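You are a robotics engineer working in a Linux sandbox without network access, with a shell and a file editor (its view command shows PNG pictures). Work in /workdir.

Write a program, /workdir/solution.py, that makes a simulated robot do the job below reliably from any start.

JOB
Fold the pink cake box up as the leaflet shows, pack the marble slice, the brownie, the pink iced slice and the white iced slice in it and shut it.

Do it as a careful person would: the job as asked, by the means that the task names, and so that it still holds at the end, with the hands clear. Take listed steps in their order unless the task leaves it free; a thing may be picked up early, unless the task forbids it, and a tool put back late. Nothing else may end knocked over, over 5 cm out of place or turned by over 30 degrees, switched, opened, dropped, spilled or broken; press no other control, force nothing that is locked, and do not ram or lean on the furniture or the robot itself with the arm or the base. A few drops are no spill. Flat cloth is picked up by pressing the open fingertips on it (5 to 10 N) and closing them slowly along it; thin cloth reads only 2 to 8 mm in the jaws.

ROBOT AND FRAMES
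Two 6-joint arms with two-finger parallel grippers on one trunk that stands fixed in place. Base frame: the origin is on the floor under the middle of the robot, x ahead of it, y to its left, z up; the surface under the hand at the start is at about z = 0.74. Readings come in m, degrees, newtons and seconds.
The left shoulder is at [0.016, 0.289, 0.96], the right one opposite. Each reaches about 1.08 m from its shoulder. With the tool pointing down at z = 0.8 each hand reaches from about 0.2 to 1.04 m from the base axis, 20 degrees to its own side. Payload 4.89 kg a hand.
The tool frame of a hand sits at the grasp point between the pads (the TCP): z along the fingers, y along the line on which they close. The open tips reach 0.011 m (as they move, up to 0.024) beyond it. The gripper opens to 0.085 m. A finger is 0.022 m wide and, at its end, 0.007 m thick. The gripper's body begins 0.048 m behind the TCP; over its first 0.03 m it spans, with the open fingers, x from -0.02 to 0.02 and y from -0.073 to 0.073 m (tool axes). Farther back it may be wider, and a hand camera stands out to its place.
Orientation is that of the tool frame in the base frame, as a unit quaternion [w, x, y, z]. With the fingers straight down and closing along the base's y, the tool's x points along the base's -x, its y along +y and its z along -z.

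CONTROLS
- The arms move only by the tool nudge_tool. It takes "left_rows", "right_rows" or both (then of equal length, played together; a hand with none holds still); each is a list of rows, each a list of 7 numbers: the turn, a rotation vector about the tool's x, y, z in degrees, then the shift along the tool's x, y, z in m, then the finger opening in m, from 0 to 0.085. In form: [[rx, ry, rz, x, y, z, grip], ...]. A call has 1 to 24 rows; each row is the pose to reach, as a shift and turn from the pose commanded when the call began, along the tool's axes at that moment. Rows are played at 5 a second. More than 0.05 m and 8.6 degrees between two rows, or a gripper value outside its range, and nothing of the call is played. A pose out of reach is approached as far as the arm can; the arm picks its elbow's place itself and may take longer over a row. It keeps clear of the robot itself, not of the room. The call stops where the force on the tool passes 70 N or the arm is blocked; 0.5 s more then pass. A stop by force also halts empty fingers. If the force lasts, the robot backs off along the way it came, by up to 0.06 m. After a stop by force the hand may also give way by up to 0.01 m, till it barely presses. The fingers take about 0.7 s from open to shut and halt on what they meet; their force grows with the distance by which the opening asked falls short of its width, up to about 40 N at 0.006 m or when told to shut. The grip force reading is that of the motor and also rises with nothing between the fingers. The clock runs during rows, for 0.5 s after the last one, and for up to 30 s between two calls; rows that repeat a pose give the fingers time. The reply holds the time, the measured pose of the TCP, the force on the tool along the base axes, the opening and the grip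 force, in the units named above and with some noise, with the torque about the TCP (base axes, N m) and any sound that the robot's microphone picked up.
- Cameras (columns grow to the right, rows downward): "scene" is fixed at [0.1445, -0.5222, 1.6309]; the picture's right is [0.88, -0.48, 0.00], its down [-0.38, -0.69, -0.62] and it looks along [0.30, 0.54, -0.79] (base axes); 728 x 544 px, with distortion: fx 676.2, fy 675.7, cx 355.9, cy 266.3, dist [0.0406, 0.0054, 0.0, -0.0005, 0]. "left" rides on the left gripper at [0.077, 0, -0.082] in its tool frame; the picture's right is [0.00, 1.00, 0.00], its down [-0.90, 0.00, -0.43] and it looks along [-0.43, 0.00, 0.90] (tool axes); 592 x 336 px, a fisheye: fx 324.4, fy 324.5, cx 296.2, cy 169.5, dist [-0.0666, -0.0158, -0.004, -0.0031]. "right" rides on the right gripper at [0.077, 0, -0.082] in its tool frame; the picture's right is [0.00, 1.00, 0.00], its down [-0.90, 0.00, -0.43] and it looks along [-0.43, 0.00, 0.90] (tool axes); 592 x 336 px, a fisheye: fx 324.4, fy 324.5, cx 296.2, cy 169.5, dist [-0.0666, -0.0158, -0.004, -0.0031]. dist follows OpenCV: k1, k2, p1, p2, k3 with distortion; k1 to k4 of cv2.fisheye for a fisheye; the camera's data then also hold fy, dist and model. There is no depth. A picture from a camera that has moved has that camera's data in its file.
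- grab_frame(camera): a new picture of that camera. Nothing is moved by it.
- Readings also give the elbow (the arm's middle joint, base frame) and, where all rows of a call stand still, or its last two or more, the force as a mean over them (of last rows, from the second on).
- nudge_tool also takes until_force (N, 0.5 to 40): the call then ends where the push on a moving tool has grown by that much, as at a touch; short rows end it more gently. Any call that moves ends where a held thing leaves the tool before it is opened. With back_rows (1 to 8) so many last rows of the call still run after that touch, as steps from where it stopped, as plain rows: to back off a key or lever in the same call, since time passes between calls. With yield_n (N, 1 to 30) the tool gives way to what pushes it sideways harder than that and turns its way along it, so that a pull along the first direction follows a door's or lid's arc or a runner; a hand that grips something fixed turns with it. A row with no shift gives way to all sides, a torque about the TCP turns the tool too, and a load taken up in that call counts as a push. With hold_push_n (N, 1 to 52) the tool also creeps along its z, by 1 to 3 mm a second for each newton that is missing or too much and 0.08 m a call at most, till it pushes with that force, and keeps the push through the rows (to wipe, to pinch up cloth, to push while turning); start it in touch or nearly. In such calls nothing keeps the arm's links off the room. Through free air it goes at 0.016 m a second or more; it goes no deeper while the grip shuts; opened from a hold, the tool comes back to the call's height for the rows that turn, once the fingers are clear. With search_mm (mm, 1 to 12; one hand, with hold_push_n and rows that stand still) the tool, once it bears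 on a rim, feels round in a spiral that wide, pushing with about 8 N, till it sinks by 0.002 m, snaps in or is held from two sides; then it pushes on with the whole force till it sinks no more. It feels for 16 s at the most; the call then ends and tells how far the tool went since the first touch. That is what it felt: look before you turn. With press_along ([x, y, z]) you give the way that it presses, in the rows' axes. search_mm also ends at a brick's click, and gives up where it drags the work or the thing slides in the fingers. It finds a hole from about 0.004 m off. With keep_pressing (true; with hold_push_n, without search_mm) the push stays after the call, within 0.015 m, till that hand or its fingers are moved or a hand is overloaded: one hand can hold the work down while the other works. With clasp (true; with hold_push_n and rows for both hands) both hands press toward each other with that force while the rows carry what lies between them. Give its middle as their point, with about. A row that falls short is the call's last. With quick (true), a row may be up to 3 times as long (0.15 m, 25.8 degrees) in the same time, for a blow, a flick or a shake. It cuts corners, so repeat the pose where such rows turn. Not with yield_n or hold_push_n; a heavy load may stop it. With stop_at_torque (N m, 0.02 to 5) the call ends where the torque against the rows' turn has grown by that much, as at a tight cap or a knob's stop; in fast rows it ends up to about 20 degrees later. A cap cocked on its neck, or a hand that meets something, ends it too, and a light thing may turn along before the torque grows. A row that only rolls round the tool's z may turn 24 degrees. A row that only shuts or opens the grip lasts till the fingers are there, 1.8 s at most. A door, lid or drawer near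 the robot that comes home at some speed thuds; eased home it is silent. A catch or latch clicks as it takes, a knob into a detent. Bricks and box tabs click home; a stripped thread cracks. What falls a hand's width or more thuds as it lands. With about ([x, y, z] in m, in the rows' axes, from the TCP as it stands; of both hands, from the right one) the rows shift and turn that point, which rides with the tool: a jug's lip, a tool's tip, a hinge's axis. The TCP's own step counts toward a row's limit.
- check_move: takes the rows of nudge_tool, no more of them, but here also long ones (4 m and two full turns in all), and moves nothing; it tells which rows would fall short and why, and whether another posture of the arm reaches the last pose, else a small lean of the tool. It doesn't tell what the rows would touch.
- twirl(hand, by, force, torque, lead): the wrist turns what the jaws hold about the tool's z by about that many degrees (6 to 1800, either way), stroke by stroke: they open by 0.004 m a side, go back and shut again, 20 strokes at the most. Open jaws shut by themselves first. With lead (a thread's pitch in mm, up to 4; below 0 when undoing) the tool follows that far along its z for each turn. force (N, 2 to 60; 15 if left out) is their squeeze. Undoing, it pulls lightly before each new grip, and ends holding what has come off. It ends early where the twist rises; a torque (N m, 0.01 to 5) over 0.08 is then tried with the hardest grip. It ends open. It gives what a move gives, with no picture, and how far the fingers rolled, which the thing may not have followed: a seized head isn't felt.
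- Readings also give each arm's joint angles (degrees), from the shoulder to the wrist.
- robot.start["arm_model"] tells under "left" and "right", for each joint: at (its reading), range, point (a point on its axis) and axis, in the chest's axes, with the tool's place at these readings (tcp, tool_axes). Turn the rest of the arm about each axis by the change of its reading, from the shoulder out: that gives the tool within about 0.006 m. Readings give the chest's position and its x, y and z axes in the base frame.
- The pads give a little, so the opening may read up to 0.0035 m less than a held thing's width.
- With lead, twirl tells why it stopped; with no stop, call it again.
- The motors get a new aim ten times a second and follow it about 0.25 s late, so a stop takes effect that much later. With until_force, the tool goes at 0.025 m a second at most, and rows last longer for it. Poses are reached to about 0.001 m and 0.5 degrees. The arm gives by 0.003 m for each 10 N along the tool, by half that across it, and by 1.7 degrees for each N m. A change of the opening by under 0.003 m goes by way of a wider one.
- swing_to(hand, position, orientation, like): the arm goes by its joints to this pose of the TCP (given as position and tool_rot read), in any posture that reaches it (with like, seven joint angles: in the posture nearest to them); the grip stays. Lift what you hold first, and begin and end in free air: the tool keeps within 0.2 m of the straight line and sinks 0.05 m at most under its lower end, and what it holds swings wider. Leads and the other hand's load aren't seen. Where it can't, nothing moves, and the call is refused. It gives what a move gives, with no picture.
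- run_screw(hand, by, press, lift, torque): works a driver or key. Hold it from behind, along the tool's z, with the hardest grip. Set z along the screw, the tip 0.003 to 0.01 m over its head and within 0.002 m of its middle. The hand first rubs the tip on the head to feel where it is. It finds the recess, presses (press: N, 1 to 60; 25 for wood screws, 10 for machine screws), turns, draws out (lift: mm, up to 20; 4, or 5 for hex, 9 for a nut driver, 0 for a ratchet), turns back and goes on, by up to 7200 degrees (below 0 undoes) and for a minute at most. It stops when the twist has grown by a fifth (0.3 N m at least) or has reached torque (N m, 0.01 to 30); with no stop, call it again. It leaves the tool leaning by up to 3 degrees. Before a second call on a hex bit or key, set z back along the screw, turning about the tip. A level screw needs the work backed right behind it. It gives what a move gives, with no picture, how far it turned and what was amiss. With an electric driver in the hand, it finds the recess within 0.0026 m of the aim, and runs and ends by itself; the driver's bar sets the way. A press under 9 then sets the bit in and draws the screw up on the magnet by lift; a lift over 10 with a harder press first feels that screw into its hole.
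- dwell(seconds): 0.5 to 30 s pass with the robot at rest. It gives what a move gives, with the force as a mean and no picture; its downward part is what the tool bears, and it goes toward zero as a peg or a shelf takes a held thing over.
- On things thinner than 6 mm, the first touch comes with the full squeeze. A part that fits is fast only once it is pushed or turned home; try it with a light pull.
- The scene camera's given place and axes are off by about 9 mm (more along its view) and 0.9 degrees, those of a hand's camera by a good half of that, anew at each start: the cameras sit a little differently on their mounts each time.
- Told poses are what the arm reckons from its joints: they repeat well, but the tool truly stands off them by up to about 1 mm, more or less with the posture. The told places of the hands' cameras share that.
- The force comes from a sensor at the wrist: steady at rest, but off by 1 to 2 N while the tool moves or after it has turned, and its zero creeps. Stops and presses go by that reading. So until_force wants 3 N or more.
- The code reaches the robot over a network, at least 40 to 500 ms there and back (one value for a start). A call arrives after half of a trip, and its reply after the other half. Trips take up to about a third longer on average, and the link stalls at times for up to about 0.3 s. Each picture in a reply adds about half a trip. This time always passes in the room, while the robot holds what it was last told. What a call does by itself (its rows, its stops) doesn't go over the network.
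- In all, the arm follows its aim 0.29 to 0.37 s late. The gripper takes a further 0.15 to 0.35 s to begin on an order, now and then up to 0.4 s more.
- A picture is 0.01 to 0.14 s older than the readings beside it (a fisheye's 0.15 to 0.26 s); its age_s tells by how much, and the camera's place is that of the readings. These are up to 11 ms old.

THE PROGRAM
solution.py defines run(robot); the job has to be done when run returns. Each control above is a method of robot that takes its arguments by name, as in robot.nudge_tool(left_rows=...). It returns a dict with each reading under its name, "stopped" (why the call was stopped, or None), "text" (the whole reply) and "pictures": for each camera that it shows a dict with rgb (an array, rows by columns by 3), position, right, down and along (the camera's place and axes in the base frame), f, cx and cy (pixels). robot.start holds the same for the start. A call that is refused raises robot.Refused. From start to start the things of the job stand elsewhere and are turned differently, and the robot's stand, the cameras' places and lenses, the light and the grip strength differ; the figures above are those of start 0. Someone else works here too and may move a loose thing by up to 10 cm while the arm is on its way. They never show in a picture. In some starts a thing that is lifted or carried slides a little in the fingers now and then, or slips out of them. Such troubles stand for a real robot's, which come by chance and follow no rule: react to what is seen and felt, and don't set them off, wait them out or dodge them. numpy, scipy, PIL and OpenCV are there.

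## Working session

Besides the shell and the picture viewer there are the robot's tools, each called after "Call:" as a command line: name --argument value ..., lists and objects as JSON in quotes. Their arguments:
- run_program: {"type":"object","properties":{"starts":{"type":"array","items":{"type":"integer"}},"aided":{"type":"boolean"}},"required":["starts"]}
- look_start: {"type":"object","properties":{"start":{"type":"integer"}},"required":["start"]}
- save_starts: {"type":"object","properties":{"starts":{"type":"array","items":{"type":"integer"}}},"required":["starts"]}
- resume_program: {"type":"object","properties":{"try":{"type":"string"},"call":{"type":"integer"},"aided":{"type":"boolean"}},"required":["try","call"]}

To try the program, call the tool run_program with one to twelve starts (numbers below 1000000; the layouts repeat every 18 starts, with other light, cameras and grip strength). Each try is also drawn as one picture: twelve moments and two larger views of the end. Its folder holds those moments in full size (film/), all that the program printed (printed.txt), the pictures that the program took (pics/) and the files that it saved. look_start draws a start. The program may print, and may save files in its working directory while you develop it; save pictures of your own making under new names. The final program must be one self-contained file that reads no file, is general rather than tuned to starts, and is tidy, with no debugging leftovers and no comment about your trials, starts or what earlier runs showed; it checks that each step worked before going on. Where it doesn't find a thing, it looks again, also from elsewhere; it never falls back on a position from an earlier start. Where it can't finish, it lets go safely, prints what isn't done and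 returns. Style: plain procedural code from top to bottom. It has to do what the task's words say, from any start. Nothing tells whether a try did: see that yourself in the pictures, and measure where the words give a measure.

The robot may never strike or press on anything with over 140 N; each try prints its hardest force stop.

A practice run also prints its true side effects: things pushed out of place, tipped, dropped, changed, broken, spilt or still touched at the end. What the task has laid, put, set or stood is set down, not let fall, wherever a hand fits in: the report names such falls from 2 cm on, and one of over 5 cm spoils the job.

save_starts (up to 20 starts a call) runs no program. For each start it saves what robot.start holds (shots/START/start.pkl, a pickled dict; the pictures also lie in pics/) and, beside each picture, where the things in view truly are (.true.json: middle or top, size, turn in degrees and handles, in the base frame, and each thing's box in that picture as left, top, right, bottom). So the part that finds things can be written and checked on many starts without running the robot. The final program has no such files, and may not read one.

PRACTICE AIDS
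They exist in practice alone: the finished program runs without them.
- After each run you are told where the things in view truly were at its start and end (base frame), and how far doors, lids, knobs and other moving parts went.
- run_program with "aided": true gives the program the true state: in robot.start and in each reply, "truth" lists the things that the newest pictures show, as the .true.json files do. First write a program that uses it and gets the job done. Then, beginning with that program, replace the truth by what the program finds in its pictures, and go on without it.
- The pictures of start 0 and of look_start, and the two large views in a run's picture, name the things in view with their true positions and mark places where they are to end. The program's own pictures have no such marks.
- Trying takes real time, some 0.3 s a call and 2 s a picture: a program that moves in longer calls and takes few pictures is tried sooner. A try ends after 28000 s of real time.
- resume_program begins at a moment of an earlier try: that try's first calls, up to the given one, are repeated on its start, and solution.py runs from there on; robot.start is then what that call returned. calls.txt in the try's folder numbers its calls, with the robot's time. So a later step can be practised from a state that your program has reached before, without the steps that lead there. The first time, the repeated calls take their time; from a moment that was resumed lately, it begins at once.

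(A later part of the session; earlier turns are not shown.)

```bash
cd /workdir/dev; ls; wc -l motion.py vision.py vision2.py look.py fold.py pack.py main.py dbg.py; cat motion.py
```

```text
_res.py
b.sh
cam.py
dbg.py
e1.py
e2.py
e3.py
e4.py
fl.sh
fold.py
fold1.py
fold2.py
grip_view.py
lay.py
lg.sh
lib0.py
look.py
m1.py
m2.py
m2k.py
m3.py
m4.py
main.py
mk.sh
mock.py
mockrun.py
motion.py
old
pack.py
pic.py
res.py
sm.sh
st1.py
st2.py
sub.py
sv.py
t1.py
t10.py
t11.py
t12.py
t2.py
t3.py
t4.py
t5.py
t6.py
t7.py
t8.py
t9.py
vision.py
vision2.py
  231 motion.py
  195 vision.py
   86 vision2.py
   80 look.py
  357 fold.py
  105 pack.py
  102 main.py
   81 dbg.py
 1237 total
import re
from contextlib import suppress
from itertools import cycle

import cv2
import numpy as np
from scipy.ndimage import median_filter
from scipy.optimize import least_squares
from scipy.spatial.transform import Rotation

HANDS = ("left", "right")
SIDE = {"left": 1.0, "right": -1.0}
OTHER = {"left": "right", "right": "left"}
UP = np.array([0.0, 0.0, 1.0])
DOWN = np.diag([-1.0, 1.0, -1.0])
TABLE = 0.74
CARD = 0.0015
HOLD_FORCE = 30.0
GIVE = np.array([0.00015, 0.00015, 0.0003])
TIP_HALF_WIDTH = 0.011
PAD = 0.0065
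OPEN = 0.085
NEAR = 0.42

# The blank, in the box's frame.
HALF_DEPTH, HALF_WIDTH, WALL = 0.0645, 0.096, 0.0522
EAR_HINGE, EAR = 0.0625, {"front": 0.0602, "back": 0.0563}
WALL_TOP, INNER_WALL = 0.0045, 0.0522
LID, LID_HALF_WIDTH, WING, FLAP = 0.1223, 0.0925, 0.0445, 0.0448
LID_HINGE = HALF_DEPTH + WALL
FLAP_HINGE = LID_HINGE + LID
FRONT = ("front wall", "wall top", "inner wall")
END = {"front": -1.0, "back": 1.0}
PINKNESS, PINK = np.float32([1, -1.7, 0.7]), 0.17

# For each panel: the angle at which it comes to rest once folded, and the least and the most that will do.
ANGLES = {"side": (82, 74, 100), "front ear": (81, 68, 180), "back ear": (88, 78, 180), "front wall": (90, 82, 98),
          "wing": (94, 89, 112), "flap": (67, 52, 90),
          "back wall": (38, 30, 100)}

SLICES = ("marble slice", "brownie", "pink iced slice", "white iced slice")
SLICE_LENGTH, SLICE_WIDTH, SLICE_HEIGHT = 0.06, 0.034, 0.023
TRAY_FLOOR, TRAY_HALF_LENGTH, TRAY_HALF_WIDTH = TABLE + 0.004, 0.105, 0.095
GRIP_HEIGHT, SLICE_GRIP = 0.007, 0.057

state = {}


class Trouble(Exception):
    """A step did not work."""


class Blocked(Trouble):
    """A hand met something in its way."""


def sin(degrees):
    return np.sin(np.radians(degrees))


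def cos(degrees):
    return np.cos(np.radians(degrees))


def turn(axis, degrees):
    axis = np.asarray(axis, float)
    return cv2.Rodrigues(axis / np.linalg.norm(axis) * np.radians(degrees))[0]


def measured(hand):
    reply = state["reply"]
    w, x, y, z = reply[hand + "_tool_rot"]
    return np.array(reply[hand + "_position"], float), Rotation.from_quat([x, y, z, w]).as_matrix()


def begin(robot):
    state.clear()
    state.update(robot=robot, reply=robot.start, aim={}, heard="", box=np.zeros(3), fixed=set())
    state.update(bend=dict.fromkeys(PANELS, 0.0), mount={hand: np.zeros(6) for hand in HANDS})
    for hand in HANDS:
        state["aim"][hand] = measured(hand) + (float(np.clip(robot.start[hand + "_gripper_width"], 0, 0.085)),)


def between(a, b, step=0.045, angle=8.4):
    """Poses from a to b, each at most one row apart."""
    spin = Rotation.from_matrix(a[1].T @ b[1]).as_rotvec()
    count = max(1, int(np.ceil(max(np.linalg.norm(b[0] - a[0]) / step, np.degrees(np.linalg.norm(spin)) / angle) - 1e-6)))
    return [(a[0] + (b[0] - a[0]) * k / count, a[1] @ Rotation.from_rotvec(spin * k / count).as_matrix(), b[2])
            for k in range(1, count + 1)]


def rows_from(start, poses):
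    return [[float(x) for x in (*np.degrees(Rotation.from_matrix(start[1].T @ rot).as_rotvec()),
                                *(start[1].T @ (place - start[0])), grip)] for place, rot, grip in poses]


def unloaded(hand, pose):
    """The pose asked of a hand that has crept on until it pushes."""
    _, rot, grip = pose
    return measured(hand)[0] - rot @ (GIVE * (rot.T @ np.array(state["reply"][hand + "_ft_force"]))), rot, grip


def move(step=0.045, until_force=None, push=None, **ways):
    """Takes one hand or both through their poses. With until_force, tells whether they got to the end without a touch."""
    paths = {}
    for hand, poses in ways.items():
        paths[hand] = []
        for a, b in zip([state["aim"][hand]] + poses, poses):
            paths[hand] += between(a, b, step)
    count = max(len(path) for path in paths.values())
    options = {name: value for name, value in (("until_force", until_force), ("hold_push_n", push)) if value}
    for first in range(0, count, 24):
        parts = {hand: (path + [path[-1]] * (count - len(path)))[first:first + 24] for hand, path in paths.items()}
        reply = state["robot"].nudge_tool(**{hand + "_rows": rows_from(state["aim"][hand], part)
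                                             for hand, part in parts.items()}, **options)
        state["reply"] = reply
        state["heard"] += reply["text"]
        for hand, part in parts.items():
            state["aim"][hand] = part[-1]
            free = np.linalg.norm(reply[hand + "_ft_force"]) < 4.5
            settled = len(part) > 2 and np.allclose(part[-1][0], part[-3][0])
            if push:
                state["aim"][hand] = unloaded(hand, part[-1])
            elif free and (settled or np.linalg.norm(measured(hand)[0] - part[-1][0]) > 0.002):
                state["aim"][hand] = (measured(hand)[0], *part[-1][1:])
            if reply["stopped"]:
                start, last = measured(hand), part[-1]
                state["aim"][hand] = (start[0], last[1] if until_force else start[1], last[2])
        if reply["stopped"]:
            if until_force:
                return False
            if "left the tool" not in reply["stopped"]:
                raise Blocked(reply["stopped"])
            row = first + int(re.search(r"row (\d+)", reply["stopped"])[1])
            return move(step, None, push, **{hand: path[min(row, len(path)) - 1:] for hand, path in paths.items()})
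    return True


def go(hand, *poses, **options):
    return move(**{hand: list(poses)}, **options)


def wait(seconds):
    state["reply"] = state["robot"].dwell(seconds=seconds)
    state["heard"] += state["reply"]["text"]


def shifted(pose, shift):
    return pose[0] + shift, pose[1], pose[2]


def tip_reach(grip):
    """How far the fingertips stand beyond the TCP at this opening."""
    return np.sqrt(0.05715 ** 2 - (grip / 2 - 0.0055) ** 2) - 0.0329


def box_axes():
    return turn(UP, state["box"][2])


def in_room(point):
    """From the box's frame (u to the lid, v to the left, z up from the table) to the base frame."""
    return np.array([*state["box"][:2], TABLE]) + box_axes() @ np.asarray(point, float)


def in_box(point):
    return box_axes().T @ (point - in_room((0, 0, 0)))


def tool(hand, tip, yaw=None, lean=(0, 0), grip=0.0):
    """Pose with the fingertips' middle at tip (box frame). At yaw 0 the camera stands toward the box's front; without a
    yaw, toward the hand's own side. lean: degrees by which the wrist is off the vertical toward u and v."""
    rot = turn(UP, -90 * SIDE[hand] if yaw is None else yaw) @ DOWN
    if np.hypot(*lean) > 0:
        rot = turn((-lean[1], lean[0], 0), np.hypot(*lean)) @ rot
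    rot = box_axes() @ rot
    return in_room(tip) - rot[:, 2] * tip_reach(grip), rot, grip


def room_pose(hand, x, y, height, yaw=None, grip=OPEN):
    """Like tool, with the fingers straight down, but in the base frame."""
    yaw = -90 * SIDE[hand] if yaw is None else yaw
    return tool(hand, in_box(np.array([x, y, TABLE + height])), yaw - state["box"][2], grip=grip)


def gripping(pose, grip):
    return pose[0], pose[1], grip


def backed(pose, distance):
    return shifted(pose, -pose[1][:, 2] * distance)


def raised(pose, height):
    """The pose straight above, with the fingertips at least so high over the table."""
    tip = pose[0][2] + pose[1][2, 2] * tip_reach(pose[2])
    return shifted(pose, UP * max(0.0, TABLE + height - tip))


def way_over(hand, pose, height=0.09):
    """Up, across and down to the pose."""
    return [raised(state["aim"][hand], height), raised(pose, height), pose]


def pressing_pose(hand, spot, yaw=None, lean=(0, 0), gap=0.0):
    """Pose in which the lowest corner of the shut fingertips is gap above the flat card."""
    rot = tool(hand, (0, 0, 0), yaw, lean)[1]
    corner = TIP_HALF_WIDTH * abs(rot[2, 0]) + PAD * abs(rot[2, 1])
    return tool(hand, (*spot, CARD + corner + gap), yaw, lean)


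def press(hand, way, force, keep=False):
    """Pushes along way (box frame) until the force is there. Tells whether it came."""
    way, options = box_axes() @ way, {"keep_pressing": True} if keep else {}
    for _ in range(3):
        _, rot, grip = state["aim"][hand]
        reply = state["robot"].nudge_tool(**{hand + "_rows": [[0.0] * 6 + [grip]] * 7}, hold_push_n=force,
                                          press_along=[float(x) for x in rot.T @ way], **options)
        state["reply"] = reply
        state["heard"] += reply["text"]
        state["aim"][hand] = unloaded(hand, state["aim"][hand])
        if -way @ reply[hand + "_ft_force"] > 0.72 * force:
            return True
    return False


def press_down(hand, force=HOLD_FORCE):
    """Pins the card to the table with a hand that is just above it, and keeps it so."""
    press(hand, -UP, force, keep=True)
```

```bash
cd /workdir/dev; cat fold.py
```

```text
def release(hand, opening=0.045):
    opened = gripping(state["aim"][hand], opening)
    go(hand, *[opened] * 3, backed(opened, 0.07))


def pinch(hand, pose):
    """Closes the jaws on the card, if the other hand sees that the box has not been moved. Tells whether they hold it."""
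    ready = gripping(pose, 0.045)
    go(hand, *way_over(hand, backed(ready, 0.07), 0.22))
    if not box_stayed(OTHER[hand]):
        return False
    go(hand, ready, *[pose] * 4)
    if CARD / 2 < state["reply"][hand + "_gripper_width"] < 0.012:
        return True
    release(hand)
    return False


def pinching_front(v=-0.03, height=0.022):
    return tool("right", (-HALF_DEPTH + WALL_TOP / 2, v, height))


def carry_box():
    """Draws the box to its place by the locked front wall."""
    if pinch("right", pinching_front()):
        state["box"] = state["place"].copy()
        go("right", pinching_front(), step=0.015)
        release("right")


def slide_blank():
    """Both hands press on the blank and carry it along the table to its place."""
    spots = {"left": (0.185, 0.112), "right": (0.01, -0.05)}
    move(**{hand: way_over(hand, pressing_pose(hand, spots[hand], gap=0.14), 0.14) for hand in HANDS})
    if not box_stayed("left"):
        return
    move(**{hand: [pressing_pose(hand, spots[hand], gap=0.002)] for hand in HANDS})
    move(push=14, **{hand: [state["aim"][hand]] * 5 for hand in HANDS})
    start, change, ways = state["box"], state["place"] - state["box"], {hand: [] for hand in HANDS}
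    steps = int(np.clip((np.hypot(*change[:2]) + abs(change[2]) * 0.003) / 0.006, 1, 24))
    for k in range(1, steps + 1):
        state["box"] = start + change * k / steps
        for hand in HANDS:
            place, rot, grip = pressing_pose(hand, spots[hand])
            ways[hand].append((np.array([*place[:2], state["aim"][hand][0][2]]), rot, grip))
    move(push=14, **ways)


def bring_to_place(leeway=(0.02, 0.02, 8)):
    for _ in range(6):
        if (np.abs(state["box"] - state["place"]) < leeway).all():
            return
        attempt(carry_box if "front wall" in state["fixed"] else slide_blank)
        inspect()
    raise Trouble("the box could not be brought to its place")


def hold(hand, place, force=HOLD_FORCE):
    """Pins the box to the table at place(), while the other hand watches that the box has not been moved."""
    for _ in range(4):
        bring_to_place()
        pose = place()
        go(hand, *way_over(hand, raised(pose, 0.09), 0.2 if state["bend"]["back wall"] > 15 else 0.09))
        if box_stayed(OTHER[hand]):
            go(hand, shifted(pose, UP * 0.012), pose)
            press_down(hand, force)
            if box_stayed(OTHER[hand]):
                return
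        inspect()
    raise Trouble("the box could not be held")


def hold_flat(hand, spot, lean):
    hold(hand, lambda: pressing_pose(hand, spot, None, lean, 0.001))


def take(hand, place):
    for _ in range(4):
        bring_to_place()
        if pinch(hand, place()):
            return
        inspect()
    raise Trouble("the box could not be taken hold of")


def peel(hand, hinge, out, length, yaw=None):
    """Raises a flat panel by friction: the fingertip is pushed against its edge and follows the edge's arc."""
    hinge, out = np.array([*hinge, 0.0]), np.array([*out, 0.0])
    lean = -out[:2] * 1.5
    beside = hinge + out * (length + TIP_HALF_WIDTH + 0.005)
    go(hand, *way_over(hand, tool(hand, beside + UP * 0.003, yaw, lean)))
    go(hand, tool(hand, beside - UP * 0.003, yaw, lean), step=0.001, until_force=3.5)
    go(hand, shifted(state["aim"][hand], -UP * 0.0003))
    press(hand, -out, 10)
    felt = (in_box(measured(hand)[0] + measured(hand)[1][:, 2] * tip_reach(0)) - hinge) @ out - length - TIP_HALF_WIDTH + 0.0005
    state["box"] = state["box"] + box_axes() @ out * np.clip(felt, -0.004, 0.004)
    start, radius = state["aim"][hand], length - 0.0035
    go(hand, *[shifted(start, box_axes() @ (out * radius * (cos(a) - 1) + UP * radius * sin(a)))
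               for a in (3, 7, 12, 20, 28, 36, 45)])
    clear = hinge + out * (length + TIP_HALF_WIDTH + 0.0085)
    go(hand, tool(hand, clear + UP * 0.032, yaw), tool(hand, clear + UP * 0.004, yaw))


def crease(hand, name, hinge, out, length, angle, seconds, yaw=None):
    """Pushes a panel over to angle with the fingers' narrow side, holds it there and lets it back."""
    def at(a):
        if a <= 90:
            reach, height = length * cos(a), max(0.004, length * sin(a) - 0.012 + 0.005 * a / 90)
        else:
            reach, height = (length - 0.007) * cos(a), (length - 0.007) * sin(a) + 0.002 * sin(a - 90)
        return tool(hand, (*np.array(hinge) + np.array(out) * (reach + TIP_HALF_WIDTH), height), yaw)

    start = max(15, state["bend"][name] - 25)
    if start > 15:
        go(hand, *way_over(hand, at(start)))
    else:
        peel(hand, hinge, out, length, yaw)
    go(hand, *[at(a) for a in np.linspace(start, angle, int((angle - start) / 11) + 2)])
    wait(seconds)
    go(hand, *[at(a) for a in np.linspace(angle, 70, 5)[1:]], raised(at(60), length + 0.023))


def fold_side(hand, extra):
    s = SIDE[hand]
    hold_flat(OTHER[hand], (0, -s * 0.04), (0, -s * 25))
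    crease(hand, hand + " side", (0, s * HALF_WIDTH), (0, s), WALL, 142 + extra, 6)


def fold_ear(hand, end, angle, seconds):
    """Swings an ear in, past its place, and lets it back. end: 1 at the back, -1 at the front. The finger slides up on
    the way, which keeps the ear's tip off the floor."""
    s = SIDE[hand]

    def at(a, height=None):
        height = height or np.interp(a, (30, 105), (0.022, 0.036))
        hinge = np.array([end * EAR_HINGE, s * (HALF_WIDTH + np.interp(a, (90, 150), (0.003, 0.009))), height])
        along, outer = np.array([end * cos(a), -s * sin(a), 0]), np.array([end * sin(a), s * cos(a), 0])
        radius = np.interp(a, (0, 90, 150), (0.048, 0.036, 0.038))
        return tool(hand, hinge + along * radius + outer * (TIP_HALF_WIDTH * abs(cos(a)) + 0.016 * abs(sin(a))))

    go(hand, *way_over(hand, at(-18), 0.08), *[at(a) for a in (*np.linspace(0, 75, 6), *np.linspace(90, angle, 5))])
    wait(seconds)
    go(hand, *[at(a, 0.037) for a in np.linspace(angle, 60, 7)[1:]], raised(at(60, 0.037), 0.08))


def fold_ears(hand, extra):
    s = SIDE[hand]
    hold_flat(OTHER[hand], (0, -s * 0.04), (0, -s * 25))
    for name, angle, seconds in (("front", 154, 1), ("back", 163, 3)):
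        if not in_place(f"{hand} {name} ear"):
            fold_ear(hand, END[name], angle + extra / 2, seconds + extra / 4)
    outside, upright = (tool(hand, (0, s * (HALF_WIDTH + TIP_HALF_WIDTH + gap), 0.036)) for gap in (0.03, 0.002))
    go(hand, *way_over(hand, outside, 0.08), upright, upright, outside)


def way(angle):
    """Direction of a front panel that has been raised by this angle."""
    return np.array([-cos(angle), 0, sin(angle)])


def on_inner_wall(wall, bend, distance):
    return (np.array([-HALF_DEPTH, 0, CARD / 2]) + way(wall) * WALL + way(wall + bend / 2) * WALL_TOP
            + way(wall + bend) * distance + way(wall + bend - 90) * CARD / 2)


def leading_finger(spot, normal, spin, lean, grip=0.05):
    """The right hand's finger that is to go inside stands over spot, with its nearest corner in the plane there."""
    axes = box_axes().T @ tool("right", spot, 180 - spin, (lean, 0))[1]
    stand_off = TIP_HALF_WIDTH * abs(axes[:, 0] @ normal) + PAD / 2 * abs(axes[:, 1] @ normal)
    return tool("right", spot + normal * stand_off + axes[:, 1] * (grip + PAD) / 2, 180 - spin, (lean, 0), grip)


def on_edge(wall, bend, depth, lean=0):
    return leading_finger(on_inner_wall(wall, bend, INNER_WALL) - way(90 + lean) * depth, way(lean), 0, lean)


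def on_face(wall, bend, distance, spin=90, lean=-12, grip=0.05):
    return leading_finger(on_inner_wall(wall, bend, distance), way(wall + bend - 90), spin, lean, grip)


def raise_front():
    """Creases the inner wall, shovels the fingers in under it and pushes near the crease, which raises the front wall."""
    ready = shifted(on_edge(0, 12, 0.01), box_axes() @ way(0) * 0.009)
    if sum(state["bend"][name] for name in FRONT) < 20:
        peel("right", (-HALF_DEPTH - WALL - WALL_TOP / 2, 0.0), (-1, 0), INNER_WALL + WALL_TOP / 2, 180)
    else:
        go("right", *way_over("right", ready, 0.13))
    go("right", *[ready] * 4)
    go("right", *[on_edge(*a) for a in ((0, 12, 0.01), (1, 20, 0.012), (2, 30, 0.014), (4, 41, 0.015), (7, 53, 0.016),
                                        (10, 65, 0.017), (12, 76, 0.018))], step=0.007)
    go("right", on_edge(8, 64, 0.025, -16), on_edge(8, 56, 0.031, -28))
    go("right", *[on_face(*a) for a in ((18, 60, 0.021, 0, -24), (27, 62, 0.02, 0, -18), (36, 63, 0.02, 0))], step=0.006)
    go("right", *[on_face(*a) for a in ((43, 64, 0.02, 25), (50, 65, 0.02, 55), (57, 67, 0.021))], step=0.006)


def roll_front():
    """Rolls the inner wall down over the ears and pinches it to the front wall. Tells whether the jaws hold both."""
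    go("right", *[on_face(*a) for a in ((63, 70, 0.021), (68, 77, 0.022), (71, 87, 0.025))], step=0.005)
    for wall, bend, distance, lean, grip in ((73, 98, 0.03, -12, 0.046), (75, 108, 0.034, -10, 0.04), (78, 116, 0.035, -8, 0.036),
                                             (85, 124, 0.036, -4, 0.033), (89, 135, 0.036, 0, 0.0295),
                                             (89, 150, 0.036, 0, 0.0225), (89, 165, 0.035, 0, 0.0145)):
        go("right", *[on_face(wall, bend, distance, 90, lean, grip)] * 2)
    go("right", *[pinching_front(0, 0.013)] * 4)
    return 0.004 < state["reply"]["right_gripper_width"] < 0.011


def latch_front():
    """The left hand presses on the wall's top while the right pinches and lets go, till the tabs click into their slots."""
    shut = pinching_front(0, 0.013)
    top = shifted(pressing_pose("left", (-HALF_DEPTH + 0.003, 0.078), 0, (0, 32)), UP * (WALL + 0.006))
    go("left", raised(state["aim"]["left"], 0.07), tool("left", (0.01, 0.085, 0.08), -45, (8, 30)), shifted(top, UP * 0.015), top)
    press_down("left", 12)
    go("right", *[gripping(shut, 0.01)] * 3)
    for force in (24, 14, 32, 8):
        press_down("left", force)
        go("right", *[shut] * 3)
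        press_down("left", 46)
        go("right", *[gripping(shut, 0.025)] * 3)
        if state["heard"].count("click") >= 2:
            break
    go("left", raised(state["aim"]["left"], 0.08), tool("left", (0, 0.17, 0.11)))


def fold_front():
    """Tells whether the front wall was heard to lock."""
    state["heard"] = ""
    hold_flat("left", (0.042, 0), (32, 0))
    if state["bend"]["front wall"] < 30:
        raise_front()
    else:
        go("right", *way_over("right", on_face(57, 50, 0.021), 0.13))
    if roll_front():
        latch_front()
    else:
        go("right", *[gripping(state["aim"]["right"], 0.05)] * 3)
        go("right", raised(state["aim"]["right"], 0.12))
    return "click" in state["heard"]


def on_panel(name, tip, rot, angles=None):
    """Pose of shut fingers that is given in the flat blank and has moved with a panel. angles: if not as they are now."""
    turned, shift = panel_frames(state["box"], {**state["bend"], **(angles or {})})[name]
    return turned @ (tip - rot[:, 2] * tip_reach(0)) + shift, turned @ rot, 0.0


def pinching(hand, name, spot, slant, angles=None):
    """The jaws reach in over the flap's edge and close on a panel. slant: degrees of the wrist toward the hand's side."""
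    s = SIDE[hand]
    across, inward = np.array([-sin(slant), s * cos(slant), 0]), -np.array([cos(slant), s * sin(slant), 0])
    return on_panel(name, np.array([*spot, 0]), np.column_stack([across, np.cross(inward, across), inward]), angles)


def raise_back(extra):
    """The right hand tips the box by its front wall till the left can take the lid's corner and swing the back wall up."""
    def tipped(degrees):
        pivot, rot = in_room((-HALF_DEPTH, 0, 0)), turn(box_axes()[:, 1], -degrees)
        place, axes, grip = pinching_front()
        return pivot + rot @ (place - pivot), rot @ axes, grip

    def corner(back):
        return pinching("left", "lid", (0.205, 0.052), 58, {"back wall": back, "lid": 0})

    take("right", pinching_front)
    tip = np.linspace(0, max(0.0, 24 - 0.6 * state["bend"]["back wall"]), 5)
    go("right", *map(tipped, tip))
    ready = gripping(corner(36), 0.065)
    go("left", *way_over("left", backed(ready, 0.075), 0.2), ready)
    go("right", *map(tipped, tip[::-1]))
    go("left", *[corner(36)] * 4)
    go("left", *map(corner, np.linspace(36, 90, 10)))
    wait(5 + extra)
    go("left", *map(corner, np.linspace(90, 45, 8)))
    release("left")
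    release("right")


def push_over(hand, name, hinge, length, rot, angle, seconds):
    """The fingers get under the edge of a panel that hangs on the lid, push it over to angle and let it back."""
    def toward(a):
        return np.cross(UP, axis) * cos(a) + UP * sin(a)

    def at(a):
        lean = np.clip(90 - a, 0, 35)
        corner = length * toward(a) - np.interp(a, (55, 90), (0.014, 0.008)) * toward(max(a, 55)) + CARD * toward(a - 90)
        return on_panel("lid", (*hinge, 0) + corner + TIP_HALF_WIDTH * toward(-lean), turn(axis, -lean) @ rot @ DOWN)

    axis, start = PANELS[name]["axis"], state["bend"][name] - 20
    go(hand, *way_over(hand, shifted(at(start), box_axes() @ toward(0) * 0.025), 0.22), at(start))
    go(hand, *map(at, np.linspace(start, angle, 20)))
    wait(seconds)
    go(hand, *map(at, np.linspace(angle, 55, 8)), backed(at(55), 0.04))


def fold_wing(hand, extra):
    s, holder = SIDE[hand], OTHER[hand]
    spot, slant = ((0.218, 0.0), 0) if holder == "left" else ((0.202, -0.05), 52)
    take(holder, lambda: pinching(holder, "lid", spot, slant))
    push_over(hand, hand + " wing", (0.196, s * LID_HALF_WIDTH), WING, turn(UP, -90 * s), 163 + extra / 2, 5 + extra / 2)
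    release(holder)


def fold_flap(extra):
    """The flap is creased only lightly: its spring against the front wall keeps the lid shut."""
    def on_wing(angles=None):
        return on_panel("right wing", np.array([0.17, -LID_HALF_WIDTH - 0.014, 0]),
                        turn((1, 0, 0), 90) @ DOWN, angles)

    take("right", on_wing)
    go("right", on_wing({"right wing": 78}))
    push_over("left", "flap", (FLAP_HINGE, -0.02), FLAP, turn((-1, 0, 0), 22), 126 + extra, 2)
    go("right", on_wing())
    release("right")


def shut_lid():
    """The right hand pins the front wall. The left pushes the lid up from behind, hooks the flap in with one finger while
    the other bears on the lid, and presses the lid home."""
    def rising(slope):
        return way(180 - slope)

    def corner(back, lid):
        return np.array([HALF_DEPTH, 0.03, CARD / 2]) + rising(back) * WALL + rising(back + lid) * LID

    def on_lid(back, lid, distance, lean, spin=90, grip=0.0):
        """The rear fingertip's foremost edge touches the lid so far below the flap's crease."""
        normal = rising(back + lid - 90)
        spot = corner(back, lid) - rising(back + lid) * distance + normal * CARD / 2
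        if grip:
            return tool("left", spot + rising(180 - lean) * grip / 2, None, (lean, 0), grip)
        edge, tilt = TIP_HALF_WIDTH * cos(spin) + PAD * sin(spin), 180 - back - lid - lean
        return tool("left", spot + (normal * abs(sin(tilt)) - rising(back + lid) * cos(tilt)) * edge, -spin, (lean, 0))

    def behind(back, lid):
        if back + lid > 90:
            return on_lid(back, lid, 0.012, (back + lid - 90) * 0.8, 0)
        return tool("left", corner(back, lid) + (TIP_HALF_WIDTH + 0.001, 0, -0.012), 0)

    def tucking(back, lid, flap, grip=0.048, distance=0.024):
        rear = np.sqrt(grip ** 2 - (distance * sin(flap)) ** 2) - distance * cos(flap)
        return on_lid(back, lid, rear, 180 - back - lid - np.degrees(np.arcsin(distance * sin(flap) / grip)), 90, grip)

    hold("right", lambda: tool("right", (-HALF_DEPTH - 0.0055, -0.045, WALL + CARD + 0.002), 0, (-22, -12)), 20)
    start, rest = min(state["bend"]["back wall"], 60) - 12, np.clip(state["bend"]["lid"], 0, 50)
    go("left", *way_over("left", behind(start, rest), 0.22))
    go("left", *[behind(back, rest) for back in np.linspace(start, 90, 8)])
    go("left", *[behind(90, lid) for lid in np.linspace(rest, 50, 7)[1:]])
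    go("left", *[on_lid(90, 50, 0.012, 40, spin) for spin in (30, 60, 90)])
    go("left", *[on_lid(90, 50, 0.028, 38, 90, 0.048)] * 3)
    go("left", *[tucking(*a) for a in ((89, 52, 55), (88, 54, 72), (86, 57, 88))], step=0.01)
    go("left", *[tucking(*a) for a in ((85, 61, 100), (84, 66, 108), (84, 72, 109))], step=0.01)
    go("left", tucking(84, 81, 107), step=0.006)
    go("left", *[on_lid(87, 77, 0.046, lean, 90, 0.06) for lean in (-12, -6, 0, 6, 12)])
    go("left", *[on_lid(*a, 0.046, 15, 90, 0.06) for a in ((88, 82), (89, 87), (90, 92))], step=0.004)
    wait(3)
    go("left", raised(state["aim"]["left"], 0.12))
```

```bash
cd /workdir/dev; cat look.py pack.py main.py
```

```text
def picture(hand):
    return view_of(hand, state["robot"].grab_frame(camera=hand)["pictures"][hand])


def look_from(**ways):
    """Takes the hands along their ways, lets them settle and gives their cameras' views."""
    move(**ways)
    wait(0.5)
    for hand in ways:
        if np.linalg.norm(measured(hand)[0] - state["aim"][hand][0]) > 0.0015:
            state["aim"][hand] = (measured(hand)[0], *state["aim"][hand][1:])
    return [picture(hand) for hand in ways]


def watching(hand, aside=0.0):
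    """Pose from which the hand's camera sees the whole box."""
    return tool(hand, (0.05, SIDE[hand] * (0.1 + aside), 0.25), None, (0, SIDE[hand] * (11 + 100 * aside)), OPEN)


def match_box(views, expected=None, turns=(0,)):
    """Brings the model up to date, both from where it was and by a wide search, and keeps the better. expected: the
    angles that the last step should have given its panels. Tells whether the box was made out."""
    def fitted(angles, wide):
        state["box"], state["bend"] = box, {**bend, **angles}
        if wide:
            search_box(views, unsure, turns)
        agreeing = fit_box(views, {**loose, **unsure})
        state["box"][2] = (state["box"][2] + 180) % 360 - 180
        return agreeing * (max(map(stray_pink, views)) < 0.15), state["box"], state["bend"]

    box, bend, unsure = state["box"], state["bend"], dict.fromkeys(expected or (), 30.0)
    loose = {name: 4.0 for name, angle in bend.items() if angle > 5 and name not in state["fixed"]}
    for angles in (expected, {}) if expected else ({},):
        agreeing, state["box"], state["bend"] = max(fitted(angles, False), fitted(angles, True), key=lambda fit: fit[0])
        if agreeing > 45 * len(views):
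            return True
    state["box"], state["bend"] = box, bend
    return False


def inspect(expected=None):
    """Both hands rise and look at the box."""
    for aside in (0.0, 0.1, 0.05):
        views = look_from(**{hand: way_over(hand, watching(hand, aside), 0.2) for hand in HANDS})
        if match_box(views, expected, (0,) if aside == 0 else (0, -40, 40)):
            return
    raise Trouble("the box is out of sight")


def box_stayed(hand):
    """Looks with a watching hand whether the box is still where it was."""
    before, bend = state["box"], dict(state["bend"])
    state["fixed"], fixed = set(PANELS), state["fixed"]
    seen = match_box([picture(hand)])
    stayed = seen and np.linalg.norm((state["box"] - before) / (0.004, 0.004, 2.5)) < 1
    state.update(bend=bend, fixed=fixed, box=before if stayed else state["box"])
    return stayed


def find_blank():
    for x, y in ((0.5, 0.24), (0.45, 0.08), (0.55, 0.38), (0.62, 0.15)):
        views = look_from(left=[room_pose("left", x, y, 0.3)], right=[room_pose("right", 0.45, -0.26, 0.28)])
        state["box"] = np.array([x - 0.06, y - 0.06, 0.0])
        if match_box(views[:1], turns=range(0, 360, 40)):
            return
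    raise Trouble("the blank was not found")


def calibrate():
    """Learns how the hand cameras sit on their mounts, from views of the flat blank from several sides."""
    views = []
    for u, height, yaw in ((0.0, 0.17, 0), (-0.05, 0.2, 90), (0.11, 0.17, 140), (0.18, 0.2, 90), (0.05, 0.27, 90)):
        x, y, _ = in_room((u, 0, 0))
        views += look_from(**{hand: [room_pose(hand, x, y + SIDE[hand] * 0.11, height, -SIDE[hand] * yaw)] for hand in HANDS})
    match_box(views)
    if fit_box(views, {}, True) < 60 * len(views):
        raise Trouble("the blank's outline was not made out")
    return views


def grasping(place, height, grip=OPEN):
    """The right hand over a slice, to close along its length."""
    return room_pose("right", *place[:2], height, (place[2] + 90) % 180, grip)


def sightings(name):
    """Places where a slice may lie: where it was seen last, then what shows over the tray, over the box and round them."""
    if name in state["slices"]:
        yield state["slices"].pop(name)
    tray, box = state["tray"], state["box"][:2]
    for x, y in (tray, box, (tray + box) / 2, tray - (0, 0.12), tray + (0.12, 0), tray - (0.1, 0), tray):
        view, = look_from(right=way_over("right", room_pose("right", x, y - 0.02, 0.22), 0.22))
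        place = find_slice(view, name, (x, y), 0.14)
        if place is not None:
            yield place


def hover_over(name):
    """Follows a slice until it is seen between the fingers. Gives its place."""
    for place, height in zip(sightings(name), cycle((0.075, 0.1, 0.125))):
        for _ in range(3):
            view, = look_from(right=way_over("right", grasping(place, height), height))
            before, place = place, find_slice(view, name, place, 0.04)
            if place is None:
                break
            if np.hypot(*(place - before)[:2]) < 0.01 and abs(sin(place[2] - before[2])) < 0.2:
                return place
    raise Trouble(f"the {name} was not found")


def holds_slice():
    return state["reply"]["right_grip_force"] > 4 and SLICE_GRIP < state["reply"]["right_gripper_width"] < SLICE_LENGTH + 0.004


def pick_slice(place):
    """Takes the slice at this place and lifts it. Tells whether it is held."""
    height = TRAY_FLOOR - TABLE + GRIP_HEIGHT
    low = grasping(place, height, 0.08)
    go("right", raised(low, 0.06 if over_box(place, 0.05) else 0.04))
    if go("right", low, step=0.006, until_force=6):
        go("right", *[grasping(place, height, SLICE_GRIP)] * 4)
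    go("right", raised(state["aim"]["right"], 0.083 if over_box(place, 0.05) else 0.058), step=0.015)
    return holds_slice()


def set_down(pose):
    """Lowers the held slice toward the pose till it touches, and lets go."""
    go("right", pose, step=0.003, until_force=4)
    go("right", *[gripping(state["aim"]["right"], SLICE_LENGTH + 0.005)] * 3)


def place_slice(v):
    """Carries the held slice over the wall and sets it down on the box's floor."""
    def over(height, across=v):
        return tool("right", (0.003, across, height), grip=SLICE_GRIP)

    if not over_box(state["aim"]["right"][0], 0.05):
        go("right", over(0.058, -0.15), over(0.083, -0.135))
    for _ in range(3):
        go("right", over(0.083), step=0.03)
        if box_stayed("left"):
            break
    if holds_slice():
        go("right", over(CARD + GRIP_HEIGHT + 0.04), step=0.02)
        set_down(over(CARD + GRIP_HEIGHT - 0.004))
    go("right", raised(state["aim"]["right"], 0.09), step=0.02)


def lies_in_box(name, v):
    """Looks whether the slice lies in its place on the box's floor."""
    view, = look_from(right=way_over("right", tool("right", (0.003, v + 0.03, 0.12), grip=OPEN)))
    place = find_slice(view, name, in_room((0.003, v, 0)), 0.03)
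    return place is not None and over_box(place, -0.02) and np.hypot(*(place - in_room((0.003, v, 0)))[:2]) < 0.015


def pack(name, v):
    for _ in range(5):
        place = hover_over(name)
        if attempt(pick_slice, place):
            attempt(place_slice, v)
            if lies_in_box(name, v):
                return
        elif over_box(place, -0.02):
            return
        else:
            state["slices"][name] = place
    raise Trouble(f"the {name} is not in the box")


def let_go():
    """Sets down a slice that is still held, opens the fingers and draws both hands back."""
    if holds_slice():
        set_down(shifted(state["aim"]["right"], -UP * (state["aim"]["right"][0][2] - TABLE - tip_reach(SLICE_GRIP))))
    for hand in HANDS:
        release(hand, max(state["aim"][hand][2], 0.02))


def attempt(step, *arguments):
    """Gives what the step gives, or None if a hand was blocked on the way."""
    try:
        return step(*arguments)
    except Blocked:
        let_go()


def in_place(name):
    low, high = ANGLES[name.removeprefix("left ").removeprefix("right ")][1:]
    return low <= state["bend"][name] <= high


def fold(names, step, *arguments):
    """Does a folding step and looks whether its panels stand as they should; if not, again with more over-folding."""
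    for extra in (0, 8, 16):
        attempt(step, *arguments, extra)
        inspect({name: ANGLES[name.removeprefix("left ").removeprefix("right ")][0] for name in names})
        if all(in_place(name) for name in names):
            return
    raise Trouble("the " + " and ".join(name for name in names if not in_place(name)) + " did not stay in place")


def find_things():
    find_blank()
    for x, y in ((0.45, -0.26), (0.45, -0.38), (0.36, -0.2), (0.58, -0.2)):
        view, = look_from(right=[room_pose("right", x, y, 0.28)])
        places = {name: find_slice(view, name, (x, y + 0.05), 0.22) for name in SLICES}
        state["slices"] = {name: place for name, place in places.items() if place is not None}
        if len(state["slices"]) >= 3:
            state["tray"] = np.mean(list(state["slices"].values()), axis=0)[:2]
            return
    raise Trouble("the slices were not found")


def make_room():
    """Slides the blank to lie square, wholly on the table and clear of the leaflet and the tray."""
    views = calibrate()
    turned = next(iter(state["slices"].values()))[2]
    y = max(0.14, state["tray"][1] + TRAY_HALF_LENGTH * abs(sin(turned)) + TRAY_HALF_WIDTH * abs(cos(turned)) + 0.195)
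    feet = [foot for foot in (find_leaflet(view, y) for view in views) if foot]
    if not feet:
        raise Trouble("the leaflet's foot was not found")
    state["place"] = np.array([np.median(feet) - FLAP_HINGE - FLAP - 0.05, y, 0.0])
    inspect()
    bring_to_place((0.012, 0.015, 4))


def lock_front():
    """Once the front wall has locked, it holds the sides and the front ears square."""
    held = [*FRONT[1:], *[hand + part for hand in HANDS for part in (" side", " front ear")]]
    for _ in range(4):
        if attempt(fold_front):
            state["bend"].update(dict.fromkeys(held, 90.0))
            state["fixed"] = set(held)
            inspect({"front wall": 90})
            if in_place("front wall"):
                state["bend"]["front wall"] = 90.0
                state["fixed"].add("front wall")
                return
        state["fixed"] = set()
        inspect(dict(zip(FRONT, (30, 20, 35))))
    raise Trouble("the front wall did not lock")


def fold_box():
    for hand in HANDS:
        fold([hand + " side"], fold_side, hand)
    for hand in HANDS:
        fold([hand + " front ear", hand + " back ear"], fold_ears, hand)
    lock_front()
    state["fixed"] |= {hand + " back ear" for hand in HANDS}
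    state["place"][0] = NEAR
    fold(["back wall"], raise_back)
    for hand in HANDS:
        fold([hand + " wing"], fold_wing, hand)
    fold(["flap"], fold_flap)


def pack_box():
    move(left=[watching("left", 0.14)])
    for name, v in zip(SLICES, (0.0645, 0.0215, -0.0215, -0.0645)):
        pack(name, v)
    inspect()


def shut_box():
    for _ in range(3):
        attempt(shut_lid)
        inspect({"back wall": 88, "lid": 92, "flap": 87})
        if state["bend"]["back wall"] + state["bend"]["lid"] > 174 and state["bend"]["back wall"] > 82:
            return
    raise Trouble("the lid did not stay shut")


def run(robot):
    begin(robot)
    steps = [("find the box and the slices", find_things), ("make room for the box", make_room), ("fold the box", fold_box),
             ("pack the slices", pack_box), ("shut the box", shut_box)]
    try:
        while steps:
            steps[0][1]()
            steps.pop(0)
    except (Trouble, robot.Refused) as trouble:
        print(f"Stopped: {trouble}. Not done: {', '.join(words for words, _ in steps)}.")
        with suppress(Trouble, robot.Refused):
            let_go()
            move(**{hand: [raised(state["aim"][hand], 0.2)] for hand in HANDS})
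```

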